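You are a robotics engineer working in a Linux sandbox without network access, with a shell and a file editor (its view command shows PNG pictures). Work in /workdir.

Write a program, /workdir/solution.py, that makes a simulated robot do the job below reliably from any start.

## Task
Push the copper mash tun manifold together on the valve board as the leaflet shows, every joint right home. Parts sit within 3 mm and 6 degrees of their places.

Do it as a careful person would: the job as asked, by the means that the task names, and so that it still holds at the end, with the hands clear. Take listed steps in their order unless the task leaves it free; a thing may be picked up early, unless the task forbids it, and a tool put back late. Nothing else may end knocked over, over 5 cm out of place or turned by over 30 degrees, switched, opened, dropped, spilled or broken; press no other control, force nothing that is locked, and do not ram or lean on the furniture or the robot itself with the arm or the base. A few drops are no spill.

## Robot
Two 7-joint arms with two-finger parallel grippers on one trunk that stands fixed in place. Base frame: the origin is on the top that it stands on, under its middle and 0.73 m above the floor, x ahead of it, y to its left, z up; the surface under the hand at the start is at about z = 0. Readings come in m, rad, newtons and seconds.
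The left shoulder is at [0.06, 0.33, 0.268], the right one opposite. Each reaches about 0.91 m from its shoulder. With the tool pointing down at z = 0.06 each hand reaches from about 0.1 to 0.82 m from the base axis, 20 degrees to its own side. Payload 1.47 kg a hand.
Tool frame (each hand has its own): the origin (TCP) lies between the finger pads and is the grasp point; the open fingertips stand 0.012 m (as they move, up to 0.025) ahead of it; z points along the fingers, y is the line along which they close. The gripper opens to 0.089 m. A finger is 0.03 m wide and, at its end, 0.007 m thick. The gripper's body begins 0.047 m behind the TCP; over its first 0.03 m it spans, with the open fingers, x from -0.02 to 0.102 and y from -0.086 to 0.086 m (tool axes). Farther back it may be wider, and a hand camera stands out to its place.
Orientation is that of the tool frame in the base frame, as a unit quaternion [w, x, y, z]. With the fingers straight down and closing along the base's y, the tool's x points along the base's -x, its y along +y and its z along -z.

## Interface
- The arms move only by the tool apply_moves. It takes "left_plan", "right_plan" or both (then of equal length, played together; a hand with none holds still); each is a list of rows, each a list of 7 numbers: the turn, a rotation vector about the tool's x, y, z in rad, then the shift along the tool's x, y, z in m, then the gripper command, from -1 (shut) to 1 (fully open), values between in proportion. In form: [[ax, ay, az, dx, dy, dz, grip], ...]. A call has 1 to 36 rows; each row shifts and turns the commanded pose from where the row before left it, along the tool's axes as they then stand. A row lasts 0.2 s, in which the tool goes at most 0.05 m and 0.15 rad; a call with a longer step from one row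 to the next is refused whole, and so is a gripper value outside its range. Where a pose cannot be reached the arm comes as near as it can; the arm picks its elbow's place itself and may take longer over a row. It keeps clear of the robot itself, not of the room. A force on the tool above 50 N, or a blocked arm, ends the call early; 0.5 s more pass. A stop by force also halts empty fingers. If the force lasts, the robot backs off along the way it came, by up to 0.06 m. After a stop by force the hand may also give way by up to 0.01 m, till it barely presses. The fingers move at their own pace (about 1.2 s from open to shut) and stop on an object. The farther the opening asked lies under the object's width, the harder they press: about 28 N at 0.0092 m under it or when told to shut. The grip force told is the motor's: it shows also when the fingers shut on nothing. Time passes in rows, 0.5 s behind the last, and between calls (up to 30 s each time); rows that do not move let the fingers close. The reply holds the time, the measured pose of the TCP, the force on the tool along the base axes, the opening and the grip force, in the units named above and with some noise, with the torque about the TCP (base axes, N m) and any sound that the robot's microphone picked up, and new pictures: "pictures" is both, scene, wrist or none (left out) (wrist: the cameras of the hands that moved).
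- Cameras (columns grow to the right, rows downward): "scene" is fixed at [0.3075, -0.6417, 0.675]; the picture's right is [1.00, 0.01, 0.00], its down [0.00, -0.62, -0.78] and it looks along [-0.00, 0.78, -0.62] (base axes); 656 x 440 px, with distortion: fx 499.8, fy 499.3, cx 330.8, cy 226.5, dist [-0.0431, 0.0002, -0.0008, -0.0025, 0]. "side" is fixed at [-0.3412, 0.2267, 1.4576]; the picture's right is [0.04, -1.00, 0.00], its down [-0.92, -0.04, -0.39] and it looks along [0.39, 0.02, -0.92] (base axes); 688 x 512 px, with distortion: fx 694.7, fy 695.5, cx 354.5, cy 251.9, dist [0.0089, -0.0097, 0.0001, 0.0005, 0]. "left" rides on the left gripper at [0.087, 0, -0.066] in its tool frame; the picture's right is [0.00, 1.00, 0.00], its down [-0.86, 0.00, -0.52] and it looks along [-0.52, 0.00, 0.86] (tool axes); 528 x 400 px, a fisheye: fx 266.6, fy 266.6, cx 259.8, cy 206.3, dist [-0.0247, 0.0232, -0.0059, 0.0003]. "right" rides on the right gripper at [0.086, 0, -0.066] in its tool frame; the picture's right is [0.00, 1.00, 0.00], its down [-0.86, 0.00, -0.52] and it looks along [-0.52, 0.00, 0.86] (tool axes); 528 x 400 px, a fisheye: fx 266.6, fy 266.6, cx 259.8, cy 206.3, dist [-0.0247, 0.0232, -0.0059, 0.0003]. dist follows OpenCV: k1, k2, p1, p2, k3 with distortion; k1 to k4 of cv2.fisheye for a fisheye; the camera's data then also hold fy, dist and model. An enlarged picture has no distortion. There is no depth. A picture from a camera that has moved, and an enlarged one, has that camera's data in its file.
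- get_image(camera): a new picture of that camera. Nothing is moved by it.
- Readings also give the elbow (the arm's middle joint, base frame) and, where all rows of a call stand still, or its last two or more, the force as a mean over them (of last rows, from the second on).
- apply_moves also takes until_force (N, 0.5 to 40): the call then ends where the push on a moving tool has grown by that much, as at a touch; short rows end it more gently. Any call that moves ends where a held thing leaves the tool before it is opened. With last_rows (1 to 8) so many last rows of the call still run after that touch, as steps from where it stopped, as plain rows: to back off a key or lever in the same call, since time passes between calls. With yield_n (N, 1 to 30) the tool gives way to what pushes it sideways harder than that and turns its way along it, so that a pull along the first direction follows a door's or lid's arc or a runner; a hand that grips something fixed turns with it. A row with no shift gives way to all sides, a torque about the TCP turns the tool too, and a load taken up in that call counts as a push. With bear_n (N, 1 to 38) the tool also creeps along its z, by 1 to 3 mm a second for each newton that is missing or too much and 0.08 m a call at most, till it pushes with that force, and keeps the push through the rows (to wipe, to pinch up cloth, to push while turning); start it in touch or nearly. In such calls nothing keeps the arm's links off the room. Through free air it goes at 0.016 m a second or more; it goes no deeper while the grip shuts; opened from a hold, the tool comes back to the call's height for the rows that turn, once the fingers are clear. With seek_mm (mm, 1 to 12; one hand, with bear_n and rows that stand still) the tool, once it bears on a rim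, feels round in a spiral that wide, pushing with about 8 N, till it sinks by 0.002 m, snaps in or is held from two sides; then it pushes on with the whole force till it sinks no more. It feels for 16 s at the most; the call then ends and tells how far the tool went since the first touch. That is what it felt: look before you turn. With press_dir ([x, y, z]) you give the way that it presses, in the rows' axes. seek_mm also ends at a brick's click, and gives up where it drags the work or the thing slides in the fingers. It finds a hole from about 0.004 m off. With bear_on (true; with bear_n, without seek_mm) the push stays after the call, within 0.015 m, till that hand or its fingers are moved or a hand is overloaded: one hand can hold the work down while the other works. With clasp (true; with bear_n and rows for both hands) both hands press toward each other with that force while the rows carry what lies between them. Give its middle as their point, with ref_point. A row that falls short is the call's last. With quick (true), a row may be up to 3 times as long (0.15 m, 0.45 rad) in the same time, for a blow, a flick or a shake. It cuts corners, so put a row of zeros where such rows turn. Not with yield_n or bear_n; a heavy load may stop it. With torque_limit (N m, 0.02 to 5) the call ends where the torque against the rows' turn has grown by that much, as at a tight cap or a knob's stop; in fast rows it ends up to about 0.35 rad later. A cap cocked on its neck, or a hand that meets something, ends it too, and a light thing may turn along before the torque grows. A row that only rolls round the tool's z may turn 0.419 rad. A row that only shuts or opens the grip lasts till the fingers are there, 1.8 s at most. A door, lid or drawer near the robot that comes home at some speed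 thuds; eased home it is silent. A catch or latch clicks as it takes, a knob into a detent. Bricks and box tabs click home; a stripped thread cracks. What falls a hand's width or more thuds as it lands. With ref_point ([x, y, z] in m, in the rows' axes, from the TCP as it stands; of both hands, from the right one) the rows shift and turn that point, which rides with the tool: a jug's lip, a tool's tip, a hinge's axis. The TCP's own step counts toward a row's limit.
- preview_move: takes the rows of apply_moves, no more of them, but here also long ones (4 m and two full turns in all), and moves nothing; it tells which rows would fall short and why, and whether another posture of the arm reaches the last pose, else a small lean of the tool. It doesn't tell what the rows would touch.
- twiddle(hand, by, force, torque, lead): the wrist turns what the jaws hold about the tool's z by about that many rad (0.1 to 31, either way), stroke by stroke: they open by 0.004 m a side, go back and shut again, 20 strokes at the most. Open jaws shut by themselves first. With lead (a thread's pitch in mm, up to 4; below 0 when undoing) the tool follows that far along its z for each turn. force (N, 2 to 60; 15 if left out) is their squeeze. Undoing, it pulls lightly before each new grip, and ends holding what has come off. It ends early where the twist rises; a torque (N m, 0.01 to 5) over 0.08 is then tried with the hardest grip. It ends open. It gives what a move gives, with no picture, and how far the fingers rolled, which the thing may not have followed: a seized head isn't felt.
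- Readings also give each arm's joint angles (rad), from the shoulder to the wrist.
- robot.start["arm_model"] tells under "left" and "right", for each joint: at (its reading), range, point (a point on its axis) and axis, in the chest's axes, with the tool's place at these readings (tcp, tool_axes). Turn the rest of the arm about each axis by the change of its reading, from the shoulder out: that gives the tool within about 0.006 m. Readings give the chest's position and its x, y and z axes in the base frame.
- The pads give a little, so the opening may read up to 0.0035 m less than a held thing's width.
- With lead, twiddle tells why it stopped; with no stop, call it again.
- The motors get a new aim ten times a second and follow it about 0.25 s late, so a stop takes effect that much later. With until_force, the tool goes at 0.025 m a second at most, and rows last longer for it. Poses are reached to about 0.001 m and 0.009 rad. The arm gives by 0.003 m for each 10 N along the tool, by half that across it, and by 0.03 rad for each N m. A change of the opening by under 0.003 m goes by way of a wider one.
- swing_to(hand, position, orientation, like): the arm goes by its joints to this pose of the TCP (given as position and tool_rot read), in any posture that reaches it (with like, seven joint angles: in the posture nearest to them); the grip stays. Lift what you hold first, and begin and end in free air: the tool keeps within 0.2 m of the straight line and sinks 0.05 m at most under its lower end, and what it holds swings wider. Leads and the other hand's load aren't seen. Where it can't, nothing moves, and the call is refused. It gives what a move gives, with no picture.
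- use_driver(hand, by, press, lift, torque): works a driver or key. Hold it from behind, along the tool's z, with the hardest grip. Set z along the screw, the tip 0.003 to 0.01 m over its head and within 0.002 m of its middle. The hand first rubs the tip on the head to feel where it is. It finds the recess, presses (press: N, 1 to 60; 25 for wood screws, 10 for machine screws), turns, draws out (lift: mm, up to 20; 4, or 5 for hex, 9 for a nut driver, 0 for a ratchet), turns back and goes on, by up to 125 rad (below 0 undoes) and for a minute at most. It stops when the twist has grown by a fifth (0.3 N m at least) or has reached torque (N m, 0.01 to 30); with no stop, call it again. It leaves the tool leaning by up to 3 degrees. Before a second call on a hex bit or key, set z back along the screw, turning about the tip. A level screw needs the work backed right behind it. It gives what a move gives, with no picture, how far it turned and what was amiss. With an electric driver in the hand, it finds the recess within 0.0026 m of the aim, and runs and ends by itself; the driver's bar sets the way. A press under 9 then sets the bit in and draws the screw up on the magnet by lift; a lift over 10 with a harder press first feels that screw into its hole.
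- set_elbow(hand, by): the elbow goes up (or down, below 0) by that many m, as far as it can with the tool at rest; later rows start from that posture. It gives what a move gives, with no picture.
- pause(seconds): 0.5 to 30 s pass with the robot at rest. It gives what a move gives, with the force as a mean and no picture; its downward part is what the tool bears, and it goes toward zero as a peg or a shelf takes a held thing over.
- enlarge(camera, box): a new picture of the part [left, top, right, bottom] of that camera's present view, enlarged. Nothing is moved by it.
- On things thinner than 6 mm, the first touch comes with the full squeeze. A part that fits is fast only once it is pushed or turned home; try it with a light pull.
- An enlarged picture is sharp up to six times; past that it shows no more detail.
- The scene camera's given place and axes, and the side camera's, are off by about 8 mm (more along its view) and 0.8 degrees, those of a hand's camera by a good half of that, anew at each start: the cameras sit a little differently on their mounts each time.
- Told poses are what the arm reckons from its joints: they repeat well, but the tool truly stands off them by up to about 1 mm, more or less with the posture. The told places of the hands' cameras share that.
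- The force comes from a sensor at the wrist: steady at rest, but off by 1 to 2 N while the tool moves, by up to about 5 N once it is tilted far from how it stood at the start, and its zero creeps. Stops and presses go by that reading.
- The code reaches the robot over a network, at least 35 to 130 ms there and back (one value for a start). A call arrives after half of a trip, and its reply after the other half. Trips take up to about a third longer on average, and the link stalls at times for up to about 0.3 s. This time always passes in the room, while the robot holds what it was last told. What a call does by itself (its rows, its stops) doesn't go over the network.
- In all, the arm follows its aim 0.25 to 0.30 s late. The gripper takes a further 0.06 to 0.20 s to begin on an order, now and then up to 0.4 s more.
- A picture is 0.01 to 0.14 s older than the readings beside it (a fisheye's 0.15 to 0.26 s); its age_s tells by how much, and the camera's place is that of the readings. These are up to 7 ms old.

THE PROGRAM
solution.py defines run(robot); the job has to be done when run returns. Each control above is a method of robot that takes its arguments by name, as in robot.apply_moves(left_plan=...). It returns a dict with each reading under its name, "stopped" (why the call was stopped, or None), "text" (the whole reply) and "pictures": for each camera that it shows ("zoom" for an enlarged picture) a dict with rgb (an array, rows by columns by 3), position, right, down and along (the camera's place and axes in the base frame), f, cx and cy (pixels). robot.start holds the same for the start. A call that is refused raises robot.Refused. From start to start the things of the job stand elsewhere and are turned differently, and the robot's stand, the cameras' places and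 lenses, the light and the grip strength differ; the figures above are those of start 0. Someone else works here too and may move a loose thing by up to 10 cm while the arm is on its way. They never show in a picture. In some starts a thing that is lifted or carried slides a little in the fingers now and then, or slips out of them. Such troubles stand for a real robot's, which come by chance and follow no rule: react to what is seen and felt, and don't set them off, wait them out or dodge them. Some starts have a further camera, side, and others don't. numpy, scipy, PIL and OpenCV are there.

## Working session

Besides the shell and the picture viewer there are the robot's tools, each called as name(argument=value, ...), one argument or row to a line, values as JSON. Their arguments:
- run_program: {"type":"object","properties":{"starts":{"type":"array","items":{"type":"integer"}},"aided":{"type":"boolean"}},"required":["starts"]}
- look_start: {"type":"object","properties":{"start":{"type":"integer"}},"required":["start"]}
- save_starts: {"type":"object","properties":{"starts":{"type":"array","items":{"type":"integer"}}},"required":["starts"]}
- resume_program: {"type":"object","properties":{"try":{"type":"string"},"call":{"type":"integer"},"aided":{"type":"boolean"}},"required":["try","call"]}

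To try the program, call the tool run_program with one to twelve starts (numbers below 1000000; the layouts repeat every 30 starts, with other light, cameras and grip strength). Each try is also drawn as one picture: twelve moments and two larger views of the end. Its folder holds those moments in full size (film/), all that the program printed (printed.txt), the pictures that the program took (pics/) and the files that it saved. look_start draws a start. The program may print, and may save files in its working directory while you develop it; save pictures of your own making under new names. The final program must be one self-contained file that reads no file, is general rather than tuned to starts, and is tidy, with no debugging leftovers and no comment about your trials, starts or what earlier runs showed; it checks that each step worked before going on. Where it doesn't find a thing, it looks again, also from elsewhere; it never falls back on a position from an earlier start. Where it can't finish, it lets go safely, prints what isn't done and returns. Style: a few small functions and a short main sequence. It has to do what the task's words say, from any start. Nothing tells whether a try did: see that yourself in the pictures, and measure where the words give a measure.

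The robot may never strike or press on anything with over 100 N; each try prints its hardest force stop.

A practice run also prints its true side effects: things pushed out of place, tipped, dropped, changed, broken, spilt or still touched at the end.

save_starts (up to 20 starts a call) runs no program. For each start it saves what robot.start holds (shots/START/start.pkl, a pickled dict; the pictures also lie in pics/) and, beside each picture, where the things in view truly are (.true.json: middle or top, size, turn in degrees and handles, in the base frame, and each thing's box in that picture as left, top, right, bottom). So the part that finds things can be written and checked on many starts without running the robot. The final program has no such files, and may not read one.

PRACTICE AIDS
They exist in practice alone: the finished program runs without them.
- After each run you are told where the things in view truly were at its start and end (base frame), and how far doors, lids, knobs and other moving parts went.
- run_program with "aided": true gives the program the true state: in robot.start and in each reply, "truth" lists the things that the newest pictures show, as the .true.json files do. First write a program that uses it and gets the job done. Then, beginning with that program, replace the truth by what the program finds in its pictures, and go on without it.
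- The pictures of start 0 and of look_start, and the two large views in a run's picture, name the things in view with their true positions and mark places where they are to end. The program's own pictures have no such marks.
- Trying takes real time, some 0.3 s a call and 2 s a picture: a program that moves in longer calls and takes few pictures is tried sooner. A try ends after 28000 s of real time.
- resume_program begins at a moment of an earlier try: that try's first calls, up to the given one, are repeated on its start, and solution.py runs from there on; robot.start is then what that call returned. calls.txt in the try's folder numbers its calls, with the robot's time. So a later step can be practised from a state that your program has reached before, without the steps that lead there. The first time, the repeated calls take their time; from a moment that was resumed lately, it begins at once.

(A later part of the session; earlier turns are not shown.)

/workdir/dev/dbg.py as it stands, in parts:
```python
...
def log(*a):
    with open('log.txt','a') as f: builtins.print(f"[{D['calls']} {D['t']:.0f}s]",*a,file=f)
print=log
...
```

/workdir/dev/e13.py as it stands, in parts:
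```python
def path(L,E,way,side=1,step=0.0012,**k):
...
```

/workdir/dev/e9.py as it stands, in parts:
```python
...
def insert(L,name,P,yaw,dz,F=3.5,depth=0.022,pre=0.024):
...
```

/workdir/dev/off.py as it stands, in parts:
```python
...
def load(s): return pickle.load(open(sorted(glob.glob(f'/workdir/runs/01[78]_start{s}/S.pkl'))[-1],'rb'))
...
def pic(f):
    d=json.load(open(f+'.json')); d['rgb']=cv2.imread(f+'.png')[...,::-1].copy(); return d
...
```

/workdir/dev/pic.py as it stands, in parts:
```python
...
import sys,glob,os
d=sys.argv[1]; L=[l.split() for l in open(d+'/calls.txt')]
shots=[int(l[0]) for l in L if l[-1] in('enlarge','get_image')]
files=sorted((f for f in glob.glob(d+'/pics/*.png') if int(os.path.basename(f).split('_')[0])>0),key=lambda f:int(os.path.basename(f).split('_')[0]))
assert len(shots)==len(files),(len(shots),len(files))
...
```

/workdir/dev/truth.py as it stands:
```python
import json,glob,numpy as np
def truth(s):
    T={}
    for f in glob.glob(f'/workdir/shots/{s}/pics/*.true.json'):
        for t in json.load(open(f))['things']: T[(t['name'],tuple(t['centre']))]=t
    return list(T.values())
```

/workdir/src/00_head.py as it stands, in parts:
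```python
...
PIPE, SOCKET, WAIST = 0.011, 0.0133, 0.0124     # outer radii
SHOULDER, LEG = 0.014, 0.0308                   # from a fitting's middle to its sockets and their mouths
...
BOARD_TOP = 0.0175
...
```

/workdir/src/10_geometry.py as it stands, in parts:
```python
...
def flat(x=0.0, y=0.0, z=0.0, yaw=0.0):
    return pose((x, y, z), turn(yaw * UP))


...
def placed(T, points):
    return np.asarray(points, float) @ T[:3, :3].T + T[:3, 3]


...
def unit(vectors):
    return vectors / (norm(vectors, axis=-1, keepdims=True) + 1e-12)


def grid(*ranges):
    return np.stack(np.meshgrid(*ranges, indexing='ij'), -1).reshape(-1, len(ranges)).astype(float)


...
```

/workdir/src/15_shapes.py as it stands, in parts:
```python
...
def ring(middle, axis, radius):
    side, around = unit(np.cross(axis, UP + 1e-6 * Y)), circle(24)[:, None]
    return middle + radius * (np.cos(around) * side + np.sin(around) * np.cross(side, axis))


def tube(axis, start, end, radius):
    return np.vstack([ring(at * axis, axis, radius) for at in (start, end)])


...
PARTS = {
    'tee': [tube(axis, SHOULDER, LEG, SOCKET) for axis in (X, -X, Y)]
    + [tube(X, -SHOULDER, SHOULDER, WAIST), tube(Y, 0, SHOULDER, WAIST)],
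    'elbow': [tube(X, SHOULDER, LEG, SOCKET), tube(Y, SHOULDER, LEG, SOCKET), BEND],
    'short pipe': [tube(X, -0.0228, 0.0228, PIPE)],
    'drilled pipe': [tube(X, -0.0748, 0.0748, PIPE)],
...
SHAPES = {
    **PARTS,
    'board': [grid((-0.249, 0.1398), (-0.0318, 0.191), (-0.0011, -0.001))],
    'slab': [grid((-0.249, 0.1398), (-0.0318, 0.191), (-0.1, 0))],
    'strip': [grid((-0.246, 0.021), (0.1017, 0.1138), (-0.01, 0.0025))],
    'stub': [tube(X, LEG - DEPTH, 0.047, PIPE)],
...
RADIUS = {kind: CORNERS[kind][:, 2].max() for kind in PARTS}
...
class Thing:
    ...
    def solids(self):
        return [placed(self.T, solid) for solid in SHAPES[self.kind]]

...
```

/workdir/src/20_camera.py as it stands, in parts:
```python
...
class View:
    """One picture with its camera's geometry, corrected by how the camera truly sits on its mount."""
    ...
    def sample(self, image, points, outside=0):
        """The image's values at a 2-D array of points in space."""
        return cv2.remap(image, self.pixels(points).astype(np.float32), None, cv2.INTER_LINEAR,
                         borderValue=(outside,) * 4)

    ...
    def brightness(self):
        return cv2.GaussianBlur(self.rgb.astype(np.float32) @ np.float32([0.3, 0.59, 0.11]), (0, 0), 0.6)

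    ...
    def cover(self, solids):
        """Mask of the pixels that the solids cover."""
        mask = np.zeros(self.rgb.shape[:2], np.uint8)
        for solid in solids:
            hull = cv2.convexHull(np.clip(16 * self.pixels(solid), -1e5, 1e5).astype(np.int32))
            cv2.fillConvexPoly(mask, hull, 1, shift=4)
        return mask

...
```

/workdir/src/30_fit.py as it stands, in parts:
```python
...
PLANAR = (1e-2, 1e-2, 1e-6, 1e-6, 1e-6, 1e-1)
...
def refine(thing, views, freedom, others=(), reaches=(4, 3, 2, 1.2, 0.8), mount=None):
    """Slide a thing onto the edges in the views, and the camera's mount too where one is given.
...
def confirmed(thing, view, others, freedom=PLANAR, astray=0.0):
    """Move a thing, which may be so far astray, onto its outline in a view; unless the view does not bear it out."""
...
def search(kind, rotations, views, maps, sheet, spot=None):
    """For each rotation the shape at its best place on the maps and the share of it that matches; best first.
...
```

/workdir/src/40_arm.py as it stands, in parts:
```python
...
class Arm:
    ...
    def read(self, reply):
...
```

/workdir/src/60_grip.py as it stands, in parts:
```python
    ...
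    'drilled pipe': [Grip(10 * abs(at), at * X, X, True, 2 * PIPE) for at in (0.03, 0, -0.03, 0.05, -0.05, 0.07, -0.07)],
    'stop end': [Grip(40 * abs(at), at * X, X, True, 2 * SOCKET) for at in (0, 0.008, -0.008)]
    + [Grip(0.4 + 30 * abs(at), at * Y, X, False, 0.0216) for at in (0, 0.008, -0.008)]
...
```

View /tmp/m.png

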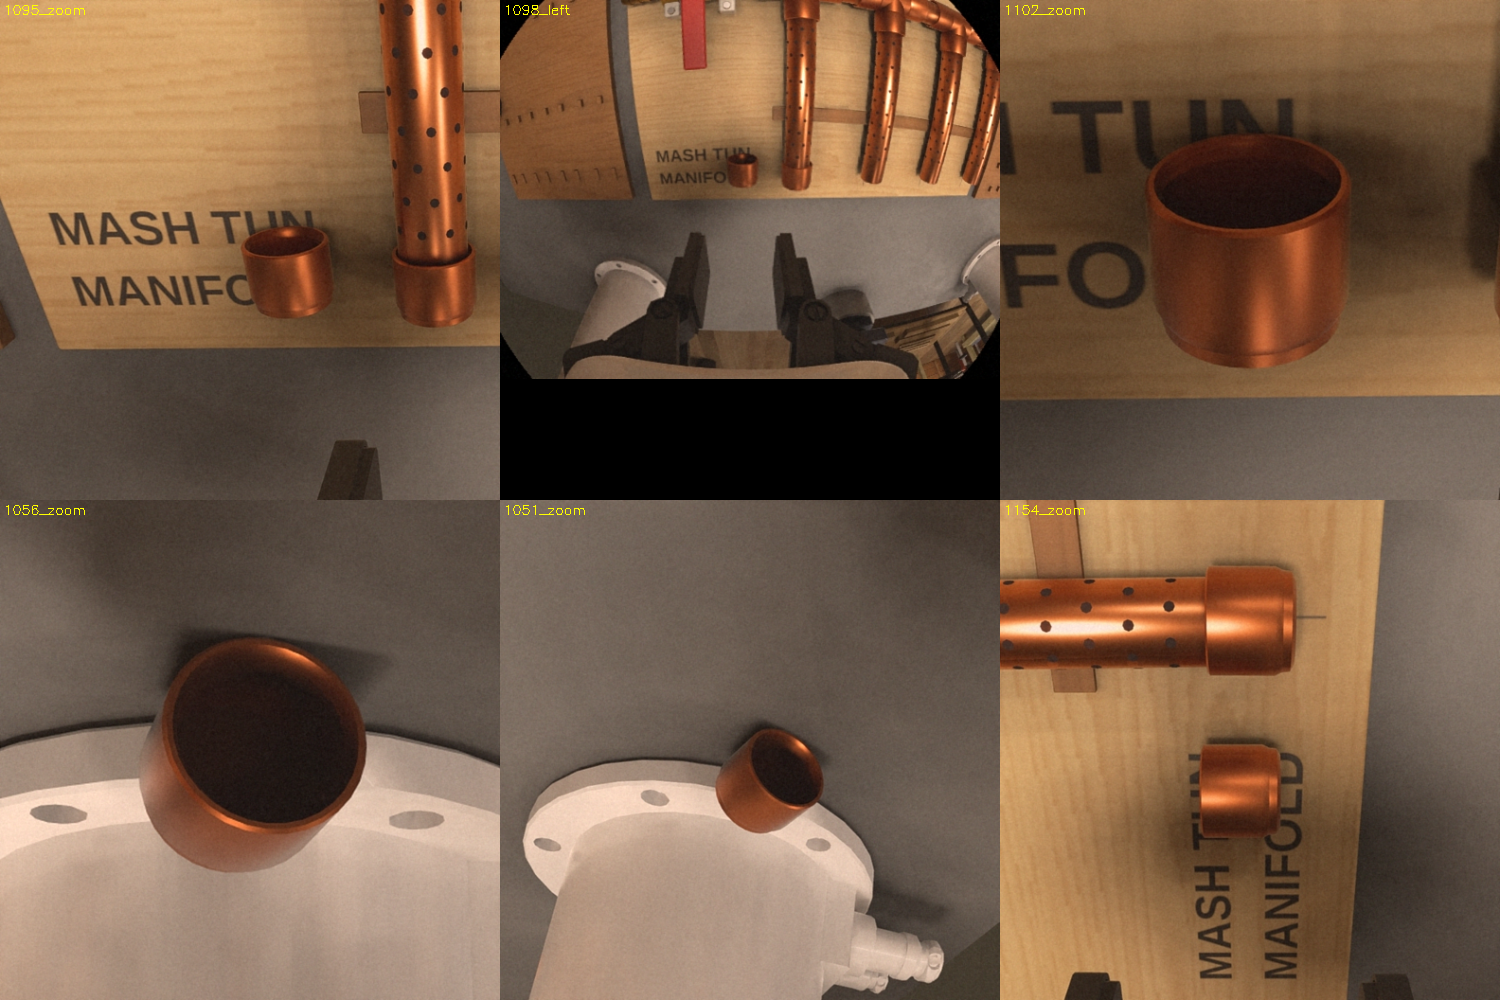

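```bash
cd /workdir && cat dev/off.py | head -40; cat dev/t19.py; grep calibrated runs/030*/log.txt
```

```text
import glob,pickle,sys,os,time
for f in sorted(glob.glob('/workdir/src/[0-9]*.py')): exec(compile(open(f).read(),f,'exec'))
np.set_printoptions(precision=4,suppress=True,linewidth=170)
def load(s): return pickle.load(open(sorted(glob.glob(f'/workdir/runs/01[78]_start{s}/S.pkl'))[-1],'rb'))
sys.path.insert(0,'/workdir/dev')
from truth import truth
def view(d,m): 
    T=d['now'] if 'now' in d else pose(d['p'],d['R'])
    return View(d['pic'],m,[placed(T,s) for s in hand_solids(d['gap'])])
def boardT(s):
    b=[t for t in truth(s) if t['name']=='valve board'][0]; y=np.radians(b['yaw']+180); T=flat(*b['centre'][:2],BOARD_TOP,y)
    return T@flat(0.0546,-0.0796)
def calib(s,S,h,tags=('first','cal','survey')):
    m=np.zeros(6); V=[view(d,m) for d in S if d['hand']==h and d['tag'] in tags]
    b=Thing('board',boardT(s)); q=refine(b,V,PLANAR,reaches=(12,10,8,6,4,3,2,2,1.5,1.5),mount=m)
    return m,b,V,q
import json
def pic(f):
    d=json.load(open(f+'.json')); d['rgb']=cv2.imread(f+'.png')[...,::-1].copy(); return d
def draw(v,things,k=1,others=()):
    im=cv2.resize(v.rgb[...,::-1].copy(),None,fx=k,fy=k,interpolation=cv2.INTER_CUBIC)
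    for t in things:
        p,n=v.outline(t.solids(),[],0.005 if t.kind=='board' else 0.0007)
        for x,y in (v.pixels(p)+0.5)*k-0.5: cv2.circle(im,(int(x*16),int(y*16)),12,(0,255,0),-1,cv2.LINE_AA,4)
    return im
def sheet_of(ims,cols,size,out='/tmp/m.png'):
    cells=[]
    for im in ims:
        k=size/max(im.shape[:2]); im=cv2.resize(im,None,fx=k,fy=k,interpolation=cv2.INTER_AREA); c=np.zeros((size,size,3),np.uint8); c[:im.shape[0],:im.shape[1]]=im[:size,:size]; cells.append(c)
    while len(cells)%cols: cells.append(np.zeros_like(cells[0]))
    cv2.imwrite(out,np.vstack([np.hstack(cells[i:i+cols]) for i in range(0,len(cells),cols)]))
exec(open('/workdir/dev/off.py').read())
# replay track_board on every low fisheye view, starting from the true board
def tracks(r,lo=0,hi=10**6):
    s=int(r.split('start')[1]); ck=pickle.load(open(sorted(glob.glob(r+'/ck/*.pkl'),key=lambda f:int(f.split('/')[-1][:-4]))[0],'rb'))
    for f in sorted(glob.glob(r+'/pics/*.json'),key=lambda f:int(f.split('/')[-1].split('_')[0])):
        h=f.split('_')[-1][:-5]; n=int(f.split('/')[-1].split('_')[0])
        if h not in('left','right') or not max(lo,115)<n<hi: continue
        p=json.load(open(f))
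        if p['position'][2]<0.3:
            v=View(pic(f[:-5]),ck['arms'][h]['mount']); now=v.told@inv(ck['arms'][h]['lens']); v.hand=[placed(now,x) for g in (0.052,0.035,0.056) for x in hand_solids(g)]; v.name=f.split('/')[-1][:-5]
            yield v,ck
if __name__=='__main__':
  ims=[]
  for v,ck in tracks(sys.argv[1],*map(int,sys.argv[2:])):
    B=ck['board'][1]; b=Thing('board',B); others=[Thing('leaflet',ck['leaflet'][1]),Thing('valve',B)]
    q=refine(b,[v],PLANAR,others,(8, 6, 4, 3, 2, 1.5, 1.2))[0]; d=placed(inv(B)@b.T,(-0.1,0.08,0))-(-0.1,0.08,0)
    if norm(d)>0.0012:
        print(v.name,(d*1e3).round(1),np.degrees(heading_of(inv(B)@b.T)).round(2),q); ims.append(draw(v,[b],1.5))
  if ims: sheet_of(ims[:4],2,780)
runs/030_start0/log.txt:[34 49s] calibrated left [ 0.8 -3.1  8.3  5.9 -3.   1.6] board [0.4257 0.2998 0.0175] 90.03 err [0.1 0.2 0. ] leaflet [0.5432 0.2935 0.    ]
runs/030_start0/log.txt:[60 83s] calibrated right [ 1.3 -1.3  5.5 -3.4 -9.   1. ] board [0.4257 0.2998 0.0175] 90.03 err [0.1 0.2 0. ] leaflet [0.5432 0.2935 0.    ]
runs/030_start9/log.txt:[34 49s] calibrated left [ 2.8 -2.3 -5.4  9.6 -2.6 -5.2] board [0.4167 0.1091 0.0175] 90.26 err [ 0.1  0.5 -0. ] leaflet [0.527  0.0282 0.    ]
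runs/030_start9/log.txt:[60 83s] calibrated right [ 4.8 -1.7  1.9  2.7 -8.4 -4.7] board [0.4167 0.1091 0.0175] 90.26 err [ 0.1  0.5 -0. ] leaflet [0.527  0.0282 0.    ]
```

```bash
cd /workdir && cat > dev/t24.py <<'E'
exec(open('/workdir/dev/off.py').read())
import re
def shots(r):
    L=[l.split() for l in open(r+'/calls.txt')]; calls=[int(l[0]) for l in L if l[-1] in('enlarge','get_image')]
    files=sorted((f for f in glob.glob(r+'/pics/*.png') if int(os.path.basename(f).split('_')[0])>0),key=lambda f:int(os.path.basename(f).split('_')[0]))
    return dict(zip(calls,[f[:-4] for f in files]))
def first_ck(r): return pickle.load(open(sorted(glob.glob(r+'/ck/*.pkl'),key=lambda f:int(f.split('/')[-1][:-4]))[0],'rb'))
def ratio(cap,v):
    facing=unit(v.eye-cap.place)@cap.T[:3,0]
    end=placed(cap.T,grid([np.sign(facing)*0.0108],(-0.004,0,0.004),(-0.004,0,0.004)))
    body=v.brightness[v.cover(cap.solids())>0]
    return facing,np.median(v.sample(v.brightness,end[None]))/np.percentile(body,85)
if __name__=='__main__':
  for r in sys.argv[1:]:
    S=shots(r); ck=first_ck(r); seen=set(); out=[]
    for l in open(r+'/log.txt'):
        m=re.match(r'\[(\d+) .*recognise2 .*s stop end \[(.*?)\] yaw (\S+) tilt (\S+) q .* err \[(.*?)\] dyaw (\S+)',l)
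        if not m or abs(float(m[6]))>5: continue
        c=int(m[1]); p=np.array(m[2].split(),float)-np.array(m[5].split(),float)/1e3
        if tuple(p.round(2))+(m[3][:-1],) in seen: continue
        seen.add(tuple(p.round(2))+(m[3][:-1],))
        ks=sorted(S); i=ks.index(c); s=''
        for k in ks[i-1:i+3]:
            if 'zoom' not in S[k]: continue
            v=View(pic(S[k]),ck['arms']['left']['mount']); cap=Thing('stop end',flat(*p,np.radians(float(m[3]))))
            if not confirmed(cap,v,[]): continue
            f,q=ratio(cap,v); a=refine(Thing(cap.kind,cap.T),[v],PLANAR)[0]; b=refine(Thing(cap.kind,cap.T@flat(yaw=np.pi)),[v],PLANAR)[0]
            s+=f' | f {f:5.2f} ratio {q:.2f} fit {a[0]/a[1]:.2f} rev {b[0]/b[1]:.2f}'
        print(c,s)
E
python3 dev/t24.py runs/030_start0 runs/030_start9
```

```text
895  | f -0.05 ratio 0.52 fit 0.81 rev 0.76 | f -0.28 ratio 0.55 fit 0.79 rev 0.77 | f  0.76 ratio 0.19 fit 0.83 rev 0.71
919  | f  0.42 ratio 0.47 fit 0.81 rev 0.74 | f  0.40 ratio 0.49 fit 0.86 rev 0.82 | f  0.73 ratio 0.24 fit 0.69 rev 0.64
1075  | f -0.00 ratio 0.64 fit 0.88 rev 0.82 | f  0.27 ratio 0.47 fit 0.84 rev 0.74 | f  0.74 ratio 0.24 fit 0.73 rev 0.64
1433  | f -0.18 ratio 0.54 fit 0.82 rev 0.77 | f -0.41 ratio 0.66 fit 0.90 rev 0.82 | f  0.58 ratio 0.22 fit 0.75 rev 0.67
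1457  | f  0.42 ratio 0.43 fit 0.79 rev 0.68 | f  0.40 ratio 0.45 fit 0.73 rev 0.63 | f  0.74 ratio 0.25 fit 0.74 rev 0.65
1622  | f  0.00 ratio 0.78 fit 0.88 rev 0.78 | f -0.26 ratio 0.51 fit 0.66 rev 0.71 | f  0.02 ratio 1.11 fit 0.86 rev 0.75
1649  | f  0.00 ratio 0.62 fit 0.82 rev 0.73 | f  0.28 ratio 0.27 fit 0.85 rev 0.77 | f  0.74 ratio 0.19 fit 0.79 rev 0.71
1727  | f -0.42 ratio 0.90 fit 0.77 rev 0.80 | f -0.41 ratio 0.88 fit 0.85 rev 0.75 | f  0.74 ratio 0.19 fit 0.78 rev 0.69
2039  | f -0.42 ratio 0.93 fit 0.85 rev 0.76 | f -0.41 ratio 0.88 fit 0.84 rev 0.79 | f  0.74 ratio 0.19 fit 0.78 rev 0.71
2117  | f  0.21 ratio 0.48 fit 0.80 rev 0.70 | f -0.03 ratio 0.46 fit 0.83 rev 0.77 | f  0.73 ratio 0.22 fit 0.79 rev 0.67
2278  | f -0.22 ratio 0.51 fit 0.84 rev 0.73 | f -0.43 ratio 0.60 fit 0.85 rev 0.84 | f -0.56 ratio 0.67 fit 0.81 rev 0.77
2302  | f -0.42 ratio 0.72 fit 0.84 rev 0.82 | f -0.40 ratio 0.65 fit 0.80 rev 0.73 | f  0.56 ratio 0.23 fit 0.73 rev 0.64
2344  | f -0.30 ratio 0.50 fit 0.83 rev 0.82 | f -0.46 ratio 0.55 fit 0.85 rev 0.81 | f -0.56 ratio 0.55 fit 0.76 rev 0.75
2368  | f -0.42 ratio 0.60 fit 0.74 rev 0.75 | f -0.40 ratio 0.62 fit 0.80 rev 0.74 | f  0.56 ratio 0.24 fit 0.75 rev 0.68
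921  | f -0.03 ratio 0.71 fit 0.84 rev 0.78 | f  0.20 ratio 0.63 fit 0.85 rev 0.78 | f  0.56 ratio 0.40 fit 0.76 rev 0.67
944  | f  0.43 ratio 0.41 fit 0.76 rev 0.75 | f  0.38 ratio 0.41 fit 0.74 rev 0.73 | f  0.55 ratio 0.29 fit 0.75 rev 0.66Traceback (most recent call last):
  File "/workdir/dev/t24.py", line 22, in <module>
    ks=sorted(S); i=ks.index(c); s=''
                    ~~~~~~~~^^^
ValueError: 991 is not in list
```

```bash
cd /workdir && sed -i "s/ks=sorted(S); i=ks.index(c)/ks=sorted(S); i=int(np.argmin(abs(np.array(ks)-c)))/" dev/t24.py && cat > dev/t25.py <<'E'
exec(open('/workdir/dev/t24.py').read().split("if __name__")[0])
cases=[]
for r in sys.argv[1:]:
    S=shots(r); ck=first_ck(r); seen=set()
    for l in open(r+'/log.txt'):
        m=re.match(r'\[(\d+) .*recognise2 .*s stop end \[(.*?)\] yaw (\S+) tilt (\S+) q .* err \[(.*?)\] dyaw (\S+)',l)
        if not m or abs(float(m[6]))>5: continue
        c=int(m[1]); p=np.array(m[2].split(),float)-np.array(m[5].split(),float)/1e3
        if tuple(p.round(2))+(m[3][:-1],) in seen: continue
        seen.add(tuple(p.round(2))+(m[3][:-1],))
        ks=sorted(S); i=int(np.argmin(abs(np.array(ks)-c)))
        for k in ks[i-1:i+3]:
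            if 'zoom' not in S[k]: continue
            v=View(pic(S[k]),ck['arms']['left']['mount']); cap=Thing('stop end',flat(*p,np.radians(float(m[3]))))
            if confirmed(cap,v,[]): cases.append((v,cap.T))
print(len(cases))
def model(P):
    r,front,step,waist,back,ch=P
    SHAPES['stop end']=[np.vstack([tube(X,step,front,r),ring((step-ch)*X,X,waist)]),tube(X,back,step-ch,waist)]
def score(P,flip=0):
    model(P); return np.array([np.divide(*refine(Thing('stop end',T@flat(yaw=flip)),[v],PLANAR,reaches=(2,1.2,0.8))[0]) for v,T in cases])
P=np.array([13.3,10.8,-7,12.4,-10.8,0.01])/1e3; best=score(P).mean(); print(best,np.sort(score(P)-score(P,np.pi))[:8])
for it in range(3):
    for i,d in enumerate(np.array([0.1,0.15,0.5,0.2,0.15,0.5])/1e3):
        for sg in (1,-1):
            while True:
                Q=P.copy(); Q[i]+=sg*d; s=score(Q).mean()
                if s<=best or Q[5]<0: break
                P,best=Q,s
    print(P*1e3,best,np.sort(score(P)-score(P,np.pi))[:8],flush=True)
E
python3 dev/t25.py runs/030_start0 runs/030_start9
```

```text
58
0.8030850717387842 [-0.0466 -0.0313 -0.0266 -0.01   -0.0037  0.0159  0.0174  0.0198]
[ 13.1    9.75  -7.5   12.2  -10.8    0.01] 0.9142152596012021 [0.0185 0.0252 0.0371 0.0384 0.042  0.0433 0.055  0.0558]
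[ 13.2    9.75  -7.5   12.2  -10.8    0.51] 0.9171876188378542 [0.0269 0.0353 0.0444 0.0448 0.0449 0.0467 0.0504 0.0515]
[ 13.2    9.75  -7.    12.2  -10.8    0.51] 0.9180168490928362 [0.0194 0.0246 0.0395 0.0438 0.0442 0.0445 0.0554 0.0558]
```

```bash
cd /workdir && python3 - <<'E'
import sys; sys.path.insert(0,'dev')
from truth import truth
print({t['name']:t['size'] for t in truth(0)})
s=open('dev/t25.py').read()
s=s[:s.index('def model')]+'''
def model(P):
    r,half,step,waist,c1,c2=P
    SHAPES['stop end']=[np.vstack([tube(X,step,half-c1,r),ring(half*X,X,r-c1)]),np.vstack([tube(X,-half+c2,step,waist),ring(-half*X,X,waist-c2)])]
def score(P,flip=0):
    model(P); return np.array([np.divide(*refine(Thing('stop end',T@flat(yaw=flip)),[v],PLANAR,reaches=(2,1.2,0.8))[0]) for v,T in cases])
for half in (10.3,10.5,10.8):
  P=np.array([13.2,half,-7,12.3,0.6,0.8])/1e3; best=score(P).mean()
  for it in range(2):
    for i,d in enumerate(np.array([0.1,0,0.4,0.2,0.3,0.3])/1e3):
        for sg in (1,-1):
            while d:
                Q=P.copy(); Q[i]+=sg*d; s=score(Q).mean()
                if s<=best or min(Q[4:])<0: break
                P,best=Q,s
  print(P*1e3,best,np.sort(score(P)-score(P,np.pi))[:8],flush=True)
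'''
open('dev/t26.py','w').write(s)
E
python3 dev/t26.py runs/030_start0 runs/030_start9
```

```text
{'valve board': [0.39, 0.224, 0.057], 'drilled pipe': [0.022, 0.15, 0.022], 'stop end': [0.027, 0.022, 0.027], 'copper tee': [0.062, 0.045, 0.027], 'short pipe': [0.046, 0.022, 0.022], 'copper elbow': [0.045, 0.045, 0.027]}
58
[13.2 10.3 -7.  12.5  0.   0.5] 0.9120100669891794 [0.0192 0.0318 0.0519 0.0524 0.0563 0.057  0.0575 0.0605]
[13.2 10.5 -6.6 12.5  0.3  0.8] 0.9142410373302393 [-0.0209  0.005   0.0116  0.0344  0.0346  0.0508  0.0518  0.0536]
[13.2 10.8 -6.6 12.3  0.6  1.1] 0.919292395454473 [-0.0221  0.0226  0.0259  0.0468  0.049   0.0528  0.0532  0.0534]
```

```bash
cd /workdir && cat > dev/t27.py <<'E'
import re,sys,numpy as np,collections
np.set_printoptions(precision=2,suppress=True)
for r in sys.argv[1:]:
    L=open(r+'/log.txt').read().split('\n'); E=collections.defaultdict(list); F=collections.defaultdict(list)
    yaw=np.radians(float(re.search(r'board \[.*?\] (\S+) err',[l for l in L if 'calibrated' in l][0])[1])); R=np.array([[np.cos(yaw),np.sin(yaw)],[-np.sin(yaw),np.cos(yaw)]])
    for a,b in zip(L,L[1:]):
        m=re.search(r'confirmed True (.*?) \d+/.* err \[(.*?)\]',a)
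        if m and 'measured' in b: E[m[1]].append(R@np.array(m[2].split(),float)[:2])
    last={}
    for l in L:
        if 'JOINED' in l or 'ADJ' in l or 'FINI' in l:
            for n,a,b in re.findall(r'(\d+):\[(.*?)\]T\[(.*?)\]',l):
                n=int(n)
                if last.get(n)!=a: F['tee' if n<7 and n%2==0 else 'short' if n<7 else 'drill' if n<11 else 'cap'].append(np.array(b.split(),float)-np.array(a.split(),float)-(0.8,-0.56*(n>6)))
                last[n]=a
    print(r,'meas-true (base):',{k:np.mean(v,0) for k,v in E.items()}); print('    true-meas (board):',{k:np.median(v,0) for k,v in F.items()})
E
python3 dev/t27.py runs/030_start0 runs/030_start9 runs/026_start0 runs/026_start8 runs/026_start9 2>&1 | sed 's/array//g'
```

```text
Traceback (most recent call last):
  File "/workdir/dev/t27.py", line 14, in <module>
    if last.get(n)!=a: F['tee' if n<7 and n%2==0 else 'short' if n<7 else 'drill' if n<11 else 'cap'].append(np.(b.split(),float)-np.(a.split(),float)-(0.8,-0.56*(n>6)))
                                                                                                                                       ~~~~~~~~^^^^^^^^^^^^^^^^^
ValueError: could not convert string to float: '-0.3]'
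```

```bash
cd /workdir && sed -i 's/(\\d+):\\\[(.\*?)\\\]T\\\[(.\*?)\\\]/(\\d+):\\[([^]]*)\\]T\\[([^]]*)\\]/' dev/t27.py && python3 dev/t27.py runs/030_start0 runs/030_start9 runs/026_start0 runs/026_start8 runs/026_start9 2>&1 | sed 's/array//g'
```

```text
runs/030_start0 meas-true (base): {'tee': ([ 0.15, -0.14]), 'short pipe': ([ 0.73, -0.17]), 'elbow': ([ 0.07, -0.18]), 'drilled pipe': ([-0.14, -0.71]), 'stop end': ([ 0.07, -1.08])}
    true-meas (board): {'tee': ([-0.2,  0. ]), 'short': ([-0.6, -0.3]), 'drill': ([0.3 , 0.86]), 'cap': ([0.4 , 1.26])}
runs/030_start9 meas-true (base): {'tee': ([ 0.23, -0.1 ]), 'short pipe': ([ 1.4 , -0.41]), 'elbow': ([ 0.76, -0.69]), 'drilled pipe': ([ 0.02, -1.08]), 'stop end': ([-0.22, -0.88])}
    true-meas (board): {'tee': ([-0.3 , -0.35]), 'short': ([-1.2,  0.3]), 'drill': ([0.2 , 0.86]), 'cap': ([0.1 , 0.96])}
runs/026_start0 meas-true (base): {'tee': ([ 0.06, -0.31]), 'short pipe': ([ 0.83, -0.17]), 'elbow': ([ 0.2, -0.7])}
    true-meas (board): {'tee': ([-0.8,  0.1]), 'short': ([-1.6, -0.1])}
runs/026_start8 meas-true (base): {'tee': ([-0.06, -0.39]), 'short pipe': ([ 0.9 , -0.22]), 'elbow': ([ 0.25, -0.15]), 'drilled pipe': ([-0.26, -0.59])}
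    true-meas (board): {'tee': ([-0.45, -0.5 ]), 'short': ([-1.4, -1. ]), 'drill': ([-0.5 ,  5.46])}
runs/026_start9 meas-true (base): {'tee': ([ 0.44, -0.4 ]), 'short pipe': ([ 1.3 , -0.71]), 'elbow': ([ 0.19, -0.95]), 'drilled pipe': ([ 0.07, -1.46]), 'stop end': ([ 0.09, -1.3 ])}
    true-meas (board): {'tee': ([-1.5,  0.1]), 'short': ([-1.8,  0.2]), 'drill': ([-0.8 ,  1.86]), 'cap': ([-0.4 ,  1.66])}
```

```bash
cd /workdir && cat > dev/t28.py <<'E'
exec(open('/workdir/dev/t24.py').read().split("if __name__")[0])
cases={k:[] for k in PARTS}
for r in sys.argv[1:]:
    S=shots(r); ck=first_ck(r); seen=set()
    for l in open(r+'/log.txt'):
        m=re.match(r'\[(\d+) .*recognise2 .*?s (\D+) \[(.*?)\] yaw (\S+) tilt (\S+) q .* err \[(.*?)\] dyaw (\S+) ttilt (\S+)',l)
        if not m or m[2]=='stop end' or float(m[5])>4: continue
        c=int(m[1]); p=np.array(m[3].split(),float)
        if abs(p[2]-BOARD_TOP-RADIUS[m[2]])>0.004: continue
        p[2]=BOARD_TOP+RADIUS[m[2]]
        ks=sorted(S); i=int(np.argmin(abs(np.array(ks)-c)))
        for k in ks[i-1:i+3]:
            if 'zoom' not in S[k]: continue
            v=View(pic(S[k]),ck['arms']['left']['mount']); cap=Thing(m[2],flat(*p,np.radians(float(m[4]))))
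            if confirmed(cap,v,[]): cases[m[2]].append((v,cap.T))
def sc(kind): return np.mean([np.divide(*refine(Thing(kind,T),[v],PLANAR,reaches=(2,1.2,0.8))[0]) for v,T in cases[kind]])
for kind,h in (('short pipe',22.8),('drilled pipe',74.8)):
    print(kind,len(cases[kind]))
    for r in (10.8,11,11.2):
        out=[]
        for d in (-1.2,-0.9,-0.6,-0.3,0,0.3):
            SHAPES[kind]=[tube(X,-(h+d)/1e3,(h+d)/1e3,r/1e3)]; out.append(sc(kind))
        print(r,np.round(out,3))
for r in (13.1,13.3,13.5):
    out=[]
    for d in (-0.9,-0.6,-0.3,0,0.3):
        SHAPES['tee']=[tube(axis, SHOULDER, LEG+d/1e3, r/1e3) for axis in (X, -X, Y)]+[tube(X, -SHOULDER, SHOULDER, WAIST), tube(Y, 0, SHOULDER, WAIST)]; out.append(sc('tee'))
    print('tee',r,np.round(out,3))
E
python3 dev/t28.py runs/030_start0 runs/030_start9 runs/026_start9
```

```text
short pipe 27
10.8 [0.82  0.855 0.89  0.909 0.882 0.827]
11 [0.826 0.855 0.88  0.88  0.838 0.786]
11.2 [0.774 0.791 0.805 0.787 0.739 0.7  ]
drilled pipe 36
10.8 [0.887 0.896 0.897 0.89  0.877 0.863]
11 [0.875 0.88  0.876 0.866 0.851 0.838]
11.2 [0.826 0.827 0.819 0.808 0.793 0.785]
tee 13.1 [0.789 0.86  0.917 0.913 0.86 ]
tee 13.3 [0.819 0.886 0.919 0.893 0.822]
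tee 13.5 [0.802 0.852 0.859 0.815 0.738]
```

```bash
cd /workdir && awk -F'[][ ]' '$2>=305 && $2<=340' runs/030_start0/log.txt | cut -c1-200;  awk -F'[][ ]' '$2>=100 && $2<=150' runs/030_start9/log.txt | cut -c1-200; awk -F'[][ ]' '$2>=790 && $2<=860' runs/030_start9/log.txt | cut -c1-200
```

```text
[305 394s] With 3 parts fitted: the fingers missed the short pipe.
[309 398s]   recognise1 0.5s tee [ 0.138  -0.1757  0.0062] yaw -162 tilt 4.9 q 0.89 | copper tee err [-3.2 -1.  -8.5] dyaw 0.4 ttilt 0
[310 398s]   recognise1 0.4s short pipe [ 0.5575 -0.1537  0.0101] yaw -78 tilt 2.9 q 0.97 | short pipe err [ 0.5  0.3 -0.9] dyaw 2.0 ttilt 108
[311 398s]   recognise1 0.4s short pipe [ 0.3755 -0.1289  0.0137] yaw 81 tilt 4.9 q 0.88 | short pipe err [ 1.5 -0.9 -6.3] dyaw 0.9 ttilt 11
[317 405s]   recognise2 0.7s short pipe [ 0.3742 -0.1274  0.0187] yaw -100 tilt 2.2 q 0.93 | short pipe err [ 0.2  0.6 -1.3] dyaw 179.9 ttilt 11
[317 405s]   plan 0.9s left cost 0.23 w 0.022 z [ 0. -0. -1.] lay z [-0.   -0.04 -1.  ]
[322 415s]   confirmed True short pipe 128/160 0.0s | short pipe err [ 0.6 -0.4 -1.3] dyaw -179.9 ttilt 11
[332 432s]   carried 0.1s 
[333 435s]   stop: stopped in row 10 (left hand): FORCE
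[335 437s] FETCHED short pipe [-0.1129  0.0615  0.0103]
[105 145s]   recognise2 0.8s tee [ 0.5053 -0.2747  0.013 ] yaw -103 tilt 1.2 q 0.93 | copper tee err [-0.2  0.3 -1. ] dyaw 0.6 ttilt 0
[105 145s]   plan 0.7s right cost 0.64 w 0.044 z [-0.  0. -1.] lay z [ 0.   -0.02 -1.  ]
[110 153s]   confirmed True tee 246/259 0.0s | copper tee err [-0.2  0.2 -1. ] dyaw 0.6 ttilt 0
[119 163s]   stop: stopped in row 2 (right hand): the held thing left the tool
[119 163s] With 0 parts fitted: the tee has slipped.
[126 173s]   recognise1 0.5s tee [ 0.5327 -0.2449  0.0107] yaw -128 tilt 2.4 q 0.90 | copper tee err [ 1.6 -0.3 -3.7] dyaw 1.1 ttilt 0
[127 173s]   recognise1 0.5s tee [ 0.3565 -0.3749  0.0208] yaw 39 tilt 2.0 q 0.92 | copper tee err [-0.  -1.1 -2. ] dyaw 0.8 ttilt 0
[128 173s]   recognise1 0.5s elbow [ 0.3281 -0.1935  0.0221] yaw 140 tilt 1.4 q 0.93 | copper elbow err [-0.3 -1.5 -0.6] dyaw 0.8 ttilt 0
[129 173s]   recognise1 0.4s short pipe [ 0.4534 -0.1819  0.0174] yaw -91 tilt 4.0 q 0.97 | short pipe err [ 0.4  0.1 -2.6] dyaw 178.6 ttilt 11
[135 180s]   recognise2 0.8s tee [ 0.5313 -0.2453  0.0127] yaw -128 tilt 0.6 q 0.94 | copper tee err [ 0.2 -0.8 -1.2] dyaw 0.5 ttilt 0
[135 180s]   plan 0.7s right cost 0.75 w 0.044 z [ 0.01 -0.01 -1.  ] lay z [ 0. -0. -1.]
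[140 192s]   confirmed True tee 246/259 0.0s | copper tee err [ 0.2  0.9 -1.2] dyaw 0.7 ttilt 0
[790 1073s]   recognise2 0.9s drilled pipe [0.4237 0.5519 0.0104] yaw 154 tilt 0.7 q 0.93 | drilled pipe err [-1.3 -0.1 -0.6] dyaw 0.6 ttilt 0
[790 1073s]   recognise2 4.8s [0.425 0.552 0.014]
[790 1073s]   plan 0.8s left cost 0.23 w 0.022 z [-0. -0. -1.] lay z [ 0.01  0.   -1.  ]
[791 1081s]   posture differs left [-0.55 -0.05  0.    2.32 -0.    0.87 -1.01] [-0.29 -0.05 -0.26  2.32 -0.02  0.87 -1.  ]
[795 1086s]   confirmed True drilled pipe 318/368 0.0s | drilled pipe err [-1.3  0.4 -0.6] dyaw 0.6 ttilt 0
[804 1099s]   stop: stopped in row 15 (left hand): the held thing left the tool
[804 1099s] With 10 parts fitted: the drilled pipe has slipped.
[819 1119s]   recognise1 0.6s drilled pipe [0.3699 0.3375 0.0168] yaw 94 tilt 1.7 q 0.88 | drilled pipe err [-1.1 -0.5 -3.2] dyaw -0.4 ttilt 79
[819 1119s]   recognise1 0.5s stop end [0.3067 0.3363 0.0137] yaw -4 tilt 0.5 q 0.95 | stop end err [-1.3  1.3 -9.3] dyaw -0.2 ttilt 0
[820 1119s]   recognise1 0.4s stop end [0.0567 0.2518 0.012 ] yaw -104 tilt 0.5 q 0.92 | stop end err [-2.3 -2.2 -2. ] dyaw -0.3 ttilt 0
[825 1124s]   confirmed True tee 155/186 0.2s | copper tee err [-0.2  0.2 -0.4] dyaw -0.0 ttilt 0
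[825 1124s]   measured 0 [ 0.2 -0.7] fault 0.7 left
[829 1127s]   confirmed True tee 140/188 0.3s | copper tee err [-0.2  0.  -0.4] dyaw 0.8 ttilt 0
[829 1127s]   measured 2 [-0.6 -1.3] fault 1.4 left
[833 1130s]   confirmed True tee 151/191 0.3s | copper tee err [-0.3  0.  -0.4] dyaw 0.3 ttilt 0
[833 1130s]   measured 4 [-0.6 -0.9] fault 1.1 left
[837 1132s]   confirmed True elbow 152/181 0.2s | copper elbow err [ 1.1  0.7 -0.4] dyaw 0.8 ttilt 0
[837 1132s]   measured 6 [-0.3  0.3] fault 0.4 left
[841 1136s]   confirmed True drilled pipe 264/288 0.2s | drilled pipe err [0.7 0.2 1. ] dyaw 0.5 ttilt 11
[841 1136s]   measured 7 [-1.5 -1.9] fault 2.4 left
[845 1138s]   confirmed True drilled pipe 271/292 0.2s | drilled pipe err [0.2 0.5 1. ] dyaw -179.8 ttilt 11
[845 1138s]   measured 8 [-1.6 -1.2] fault 2.0 left
[849 1141s]   confirmed True drilled pipe 262/290 0.2s | drilled pipe err [ 1.4 -0.2  1. ] dyaw -180.0 ttilt 11
[849 1141s]   measured 9 [-0.9 -1.8] fault 2.1 left
[855 1148s]   recognise2 0.8s drilled pipe [0.3702 0.3381 0.019 ] yaw 93 tilt 0.5 q 0.91 | drilled pipe err [-0.8  0.1 -1. ] dyaw -0.8 ttilt 79
[855 1148s]   plan 0.9s left cost 0.26 w 0.022 z [-0. -0. -1.] lay z [ 0.01  0.   -1.  ]
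[860 1155s]   confirmed True drilled pipe 294/368 0.0s | drilled pipe err [-0.9 -0.  -1. ] dyaw -0.8 ttilt 79
```

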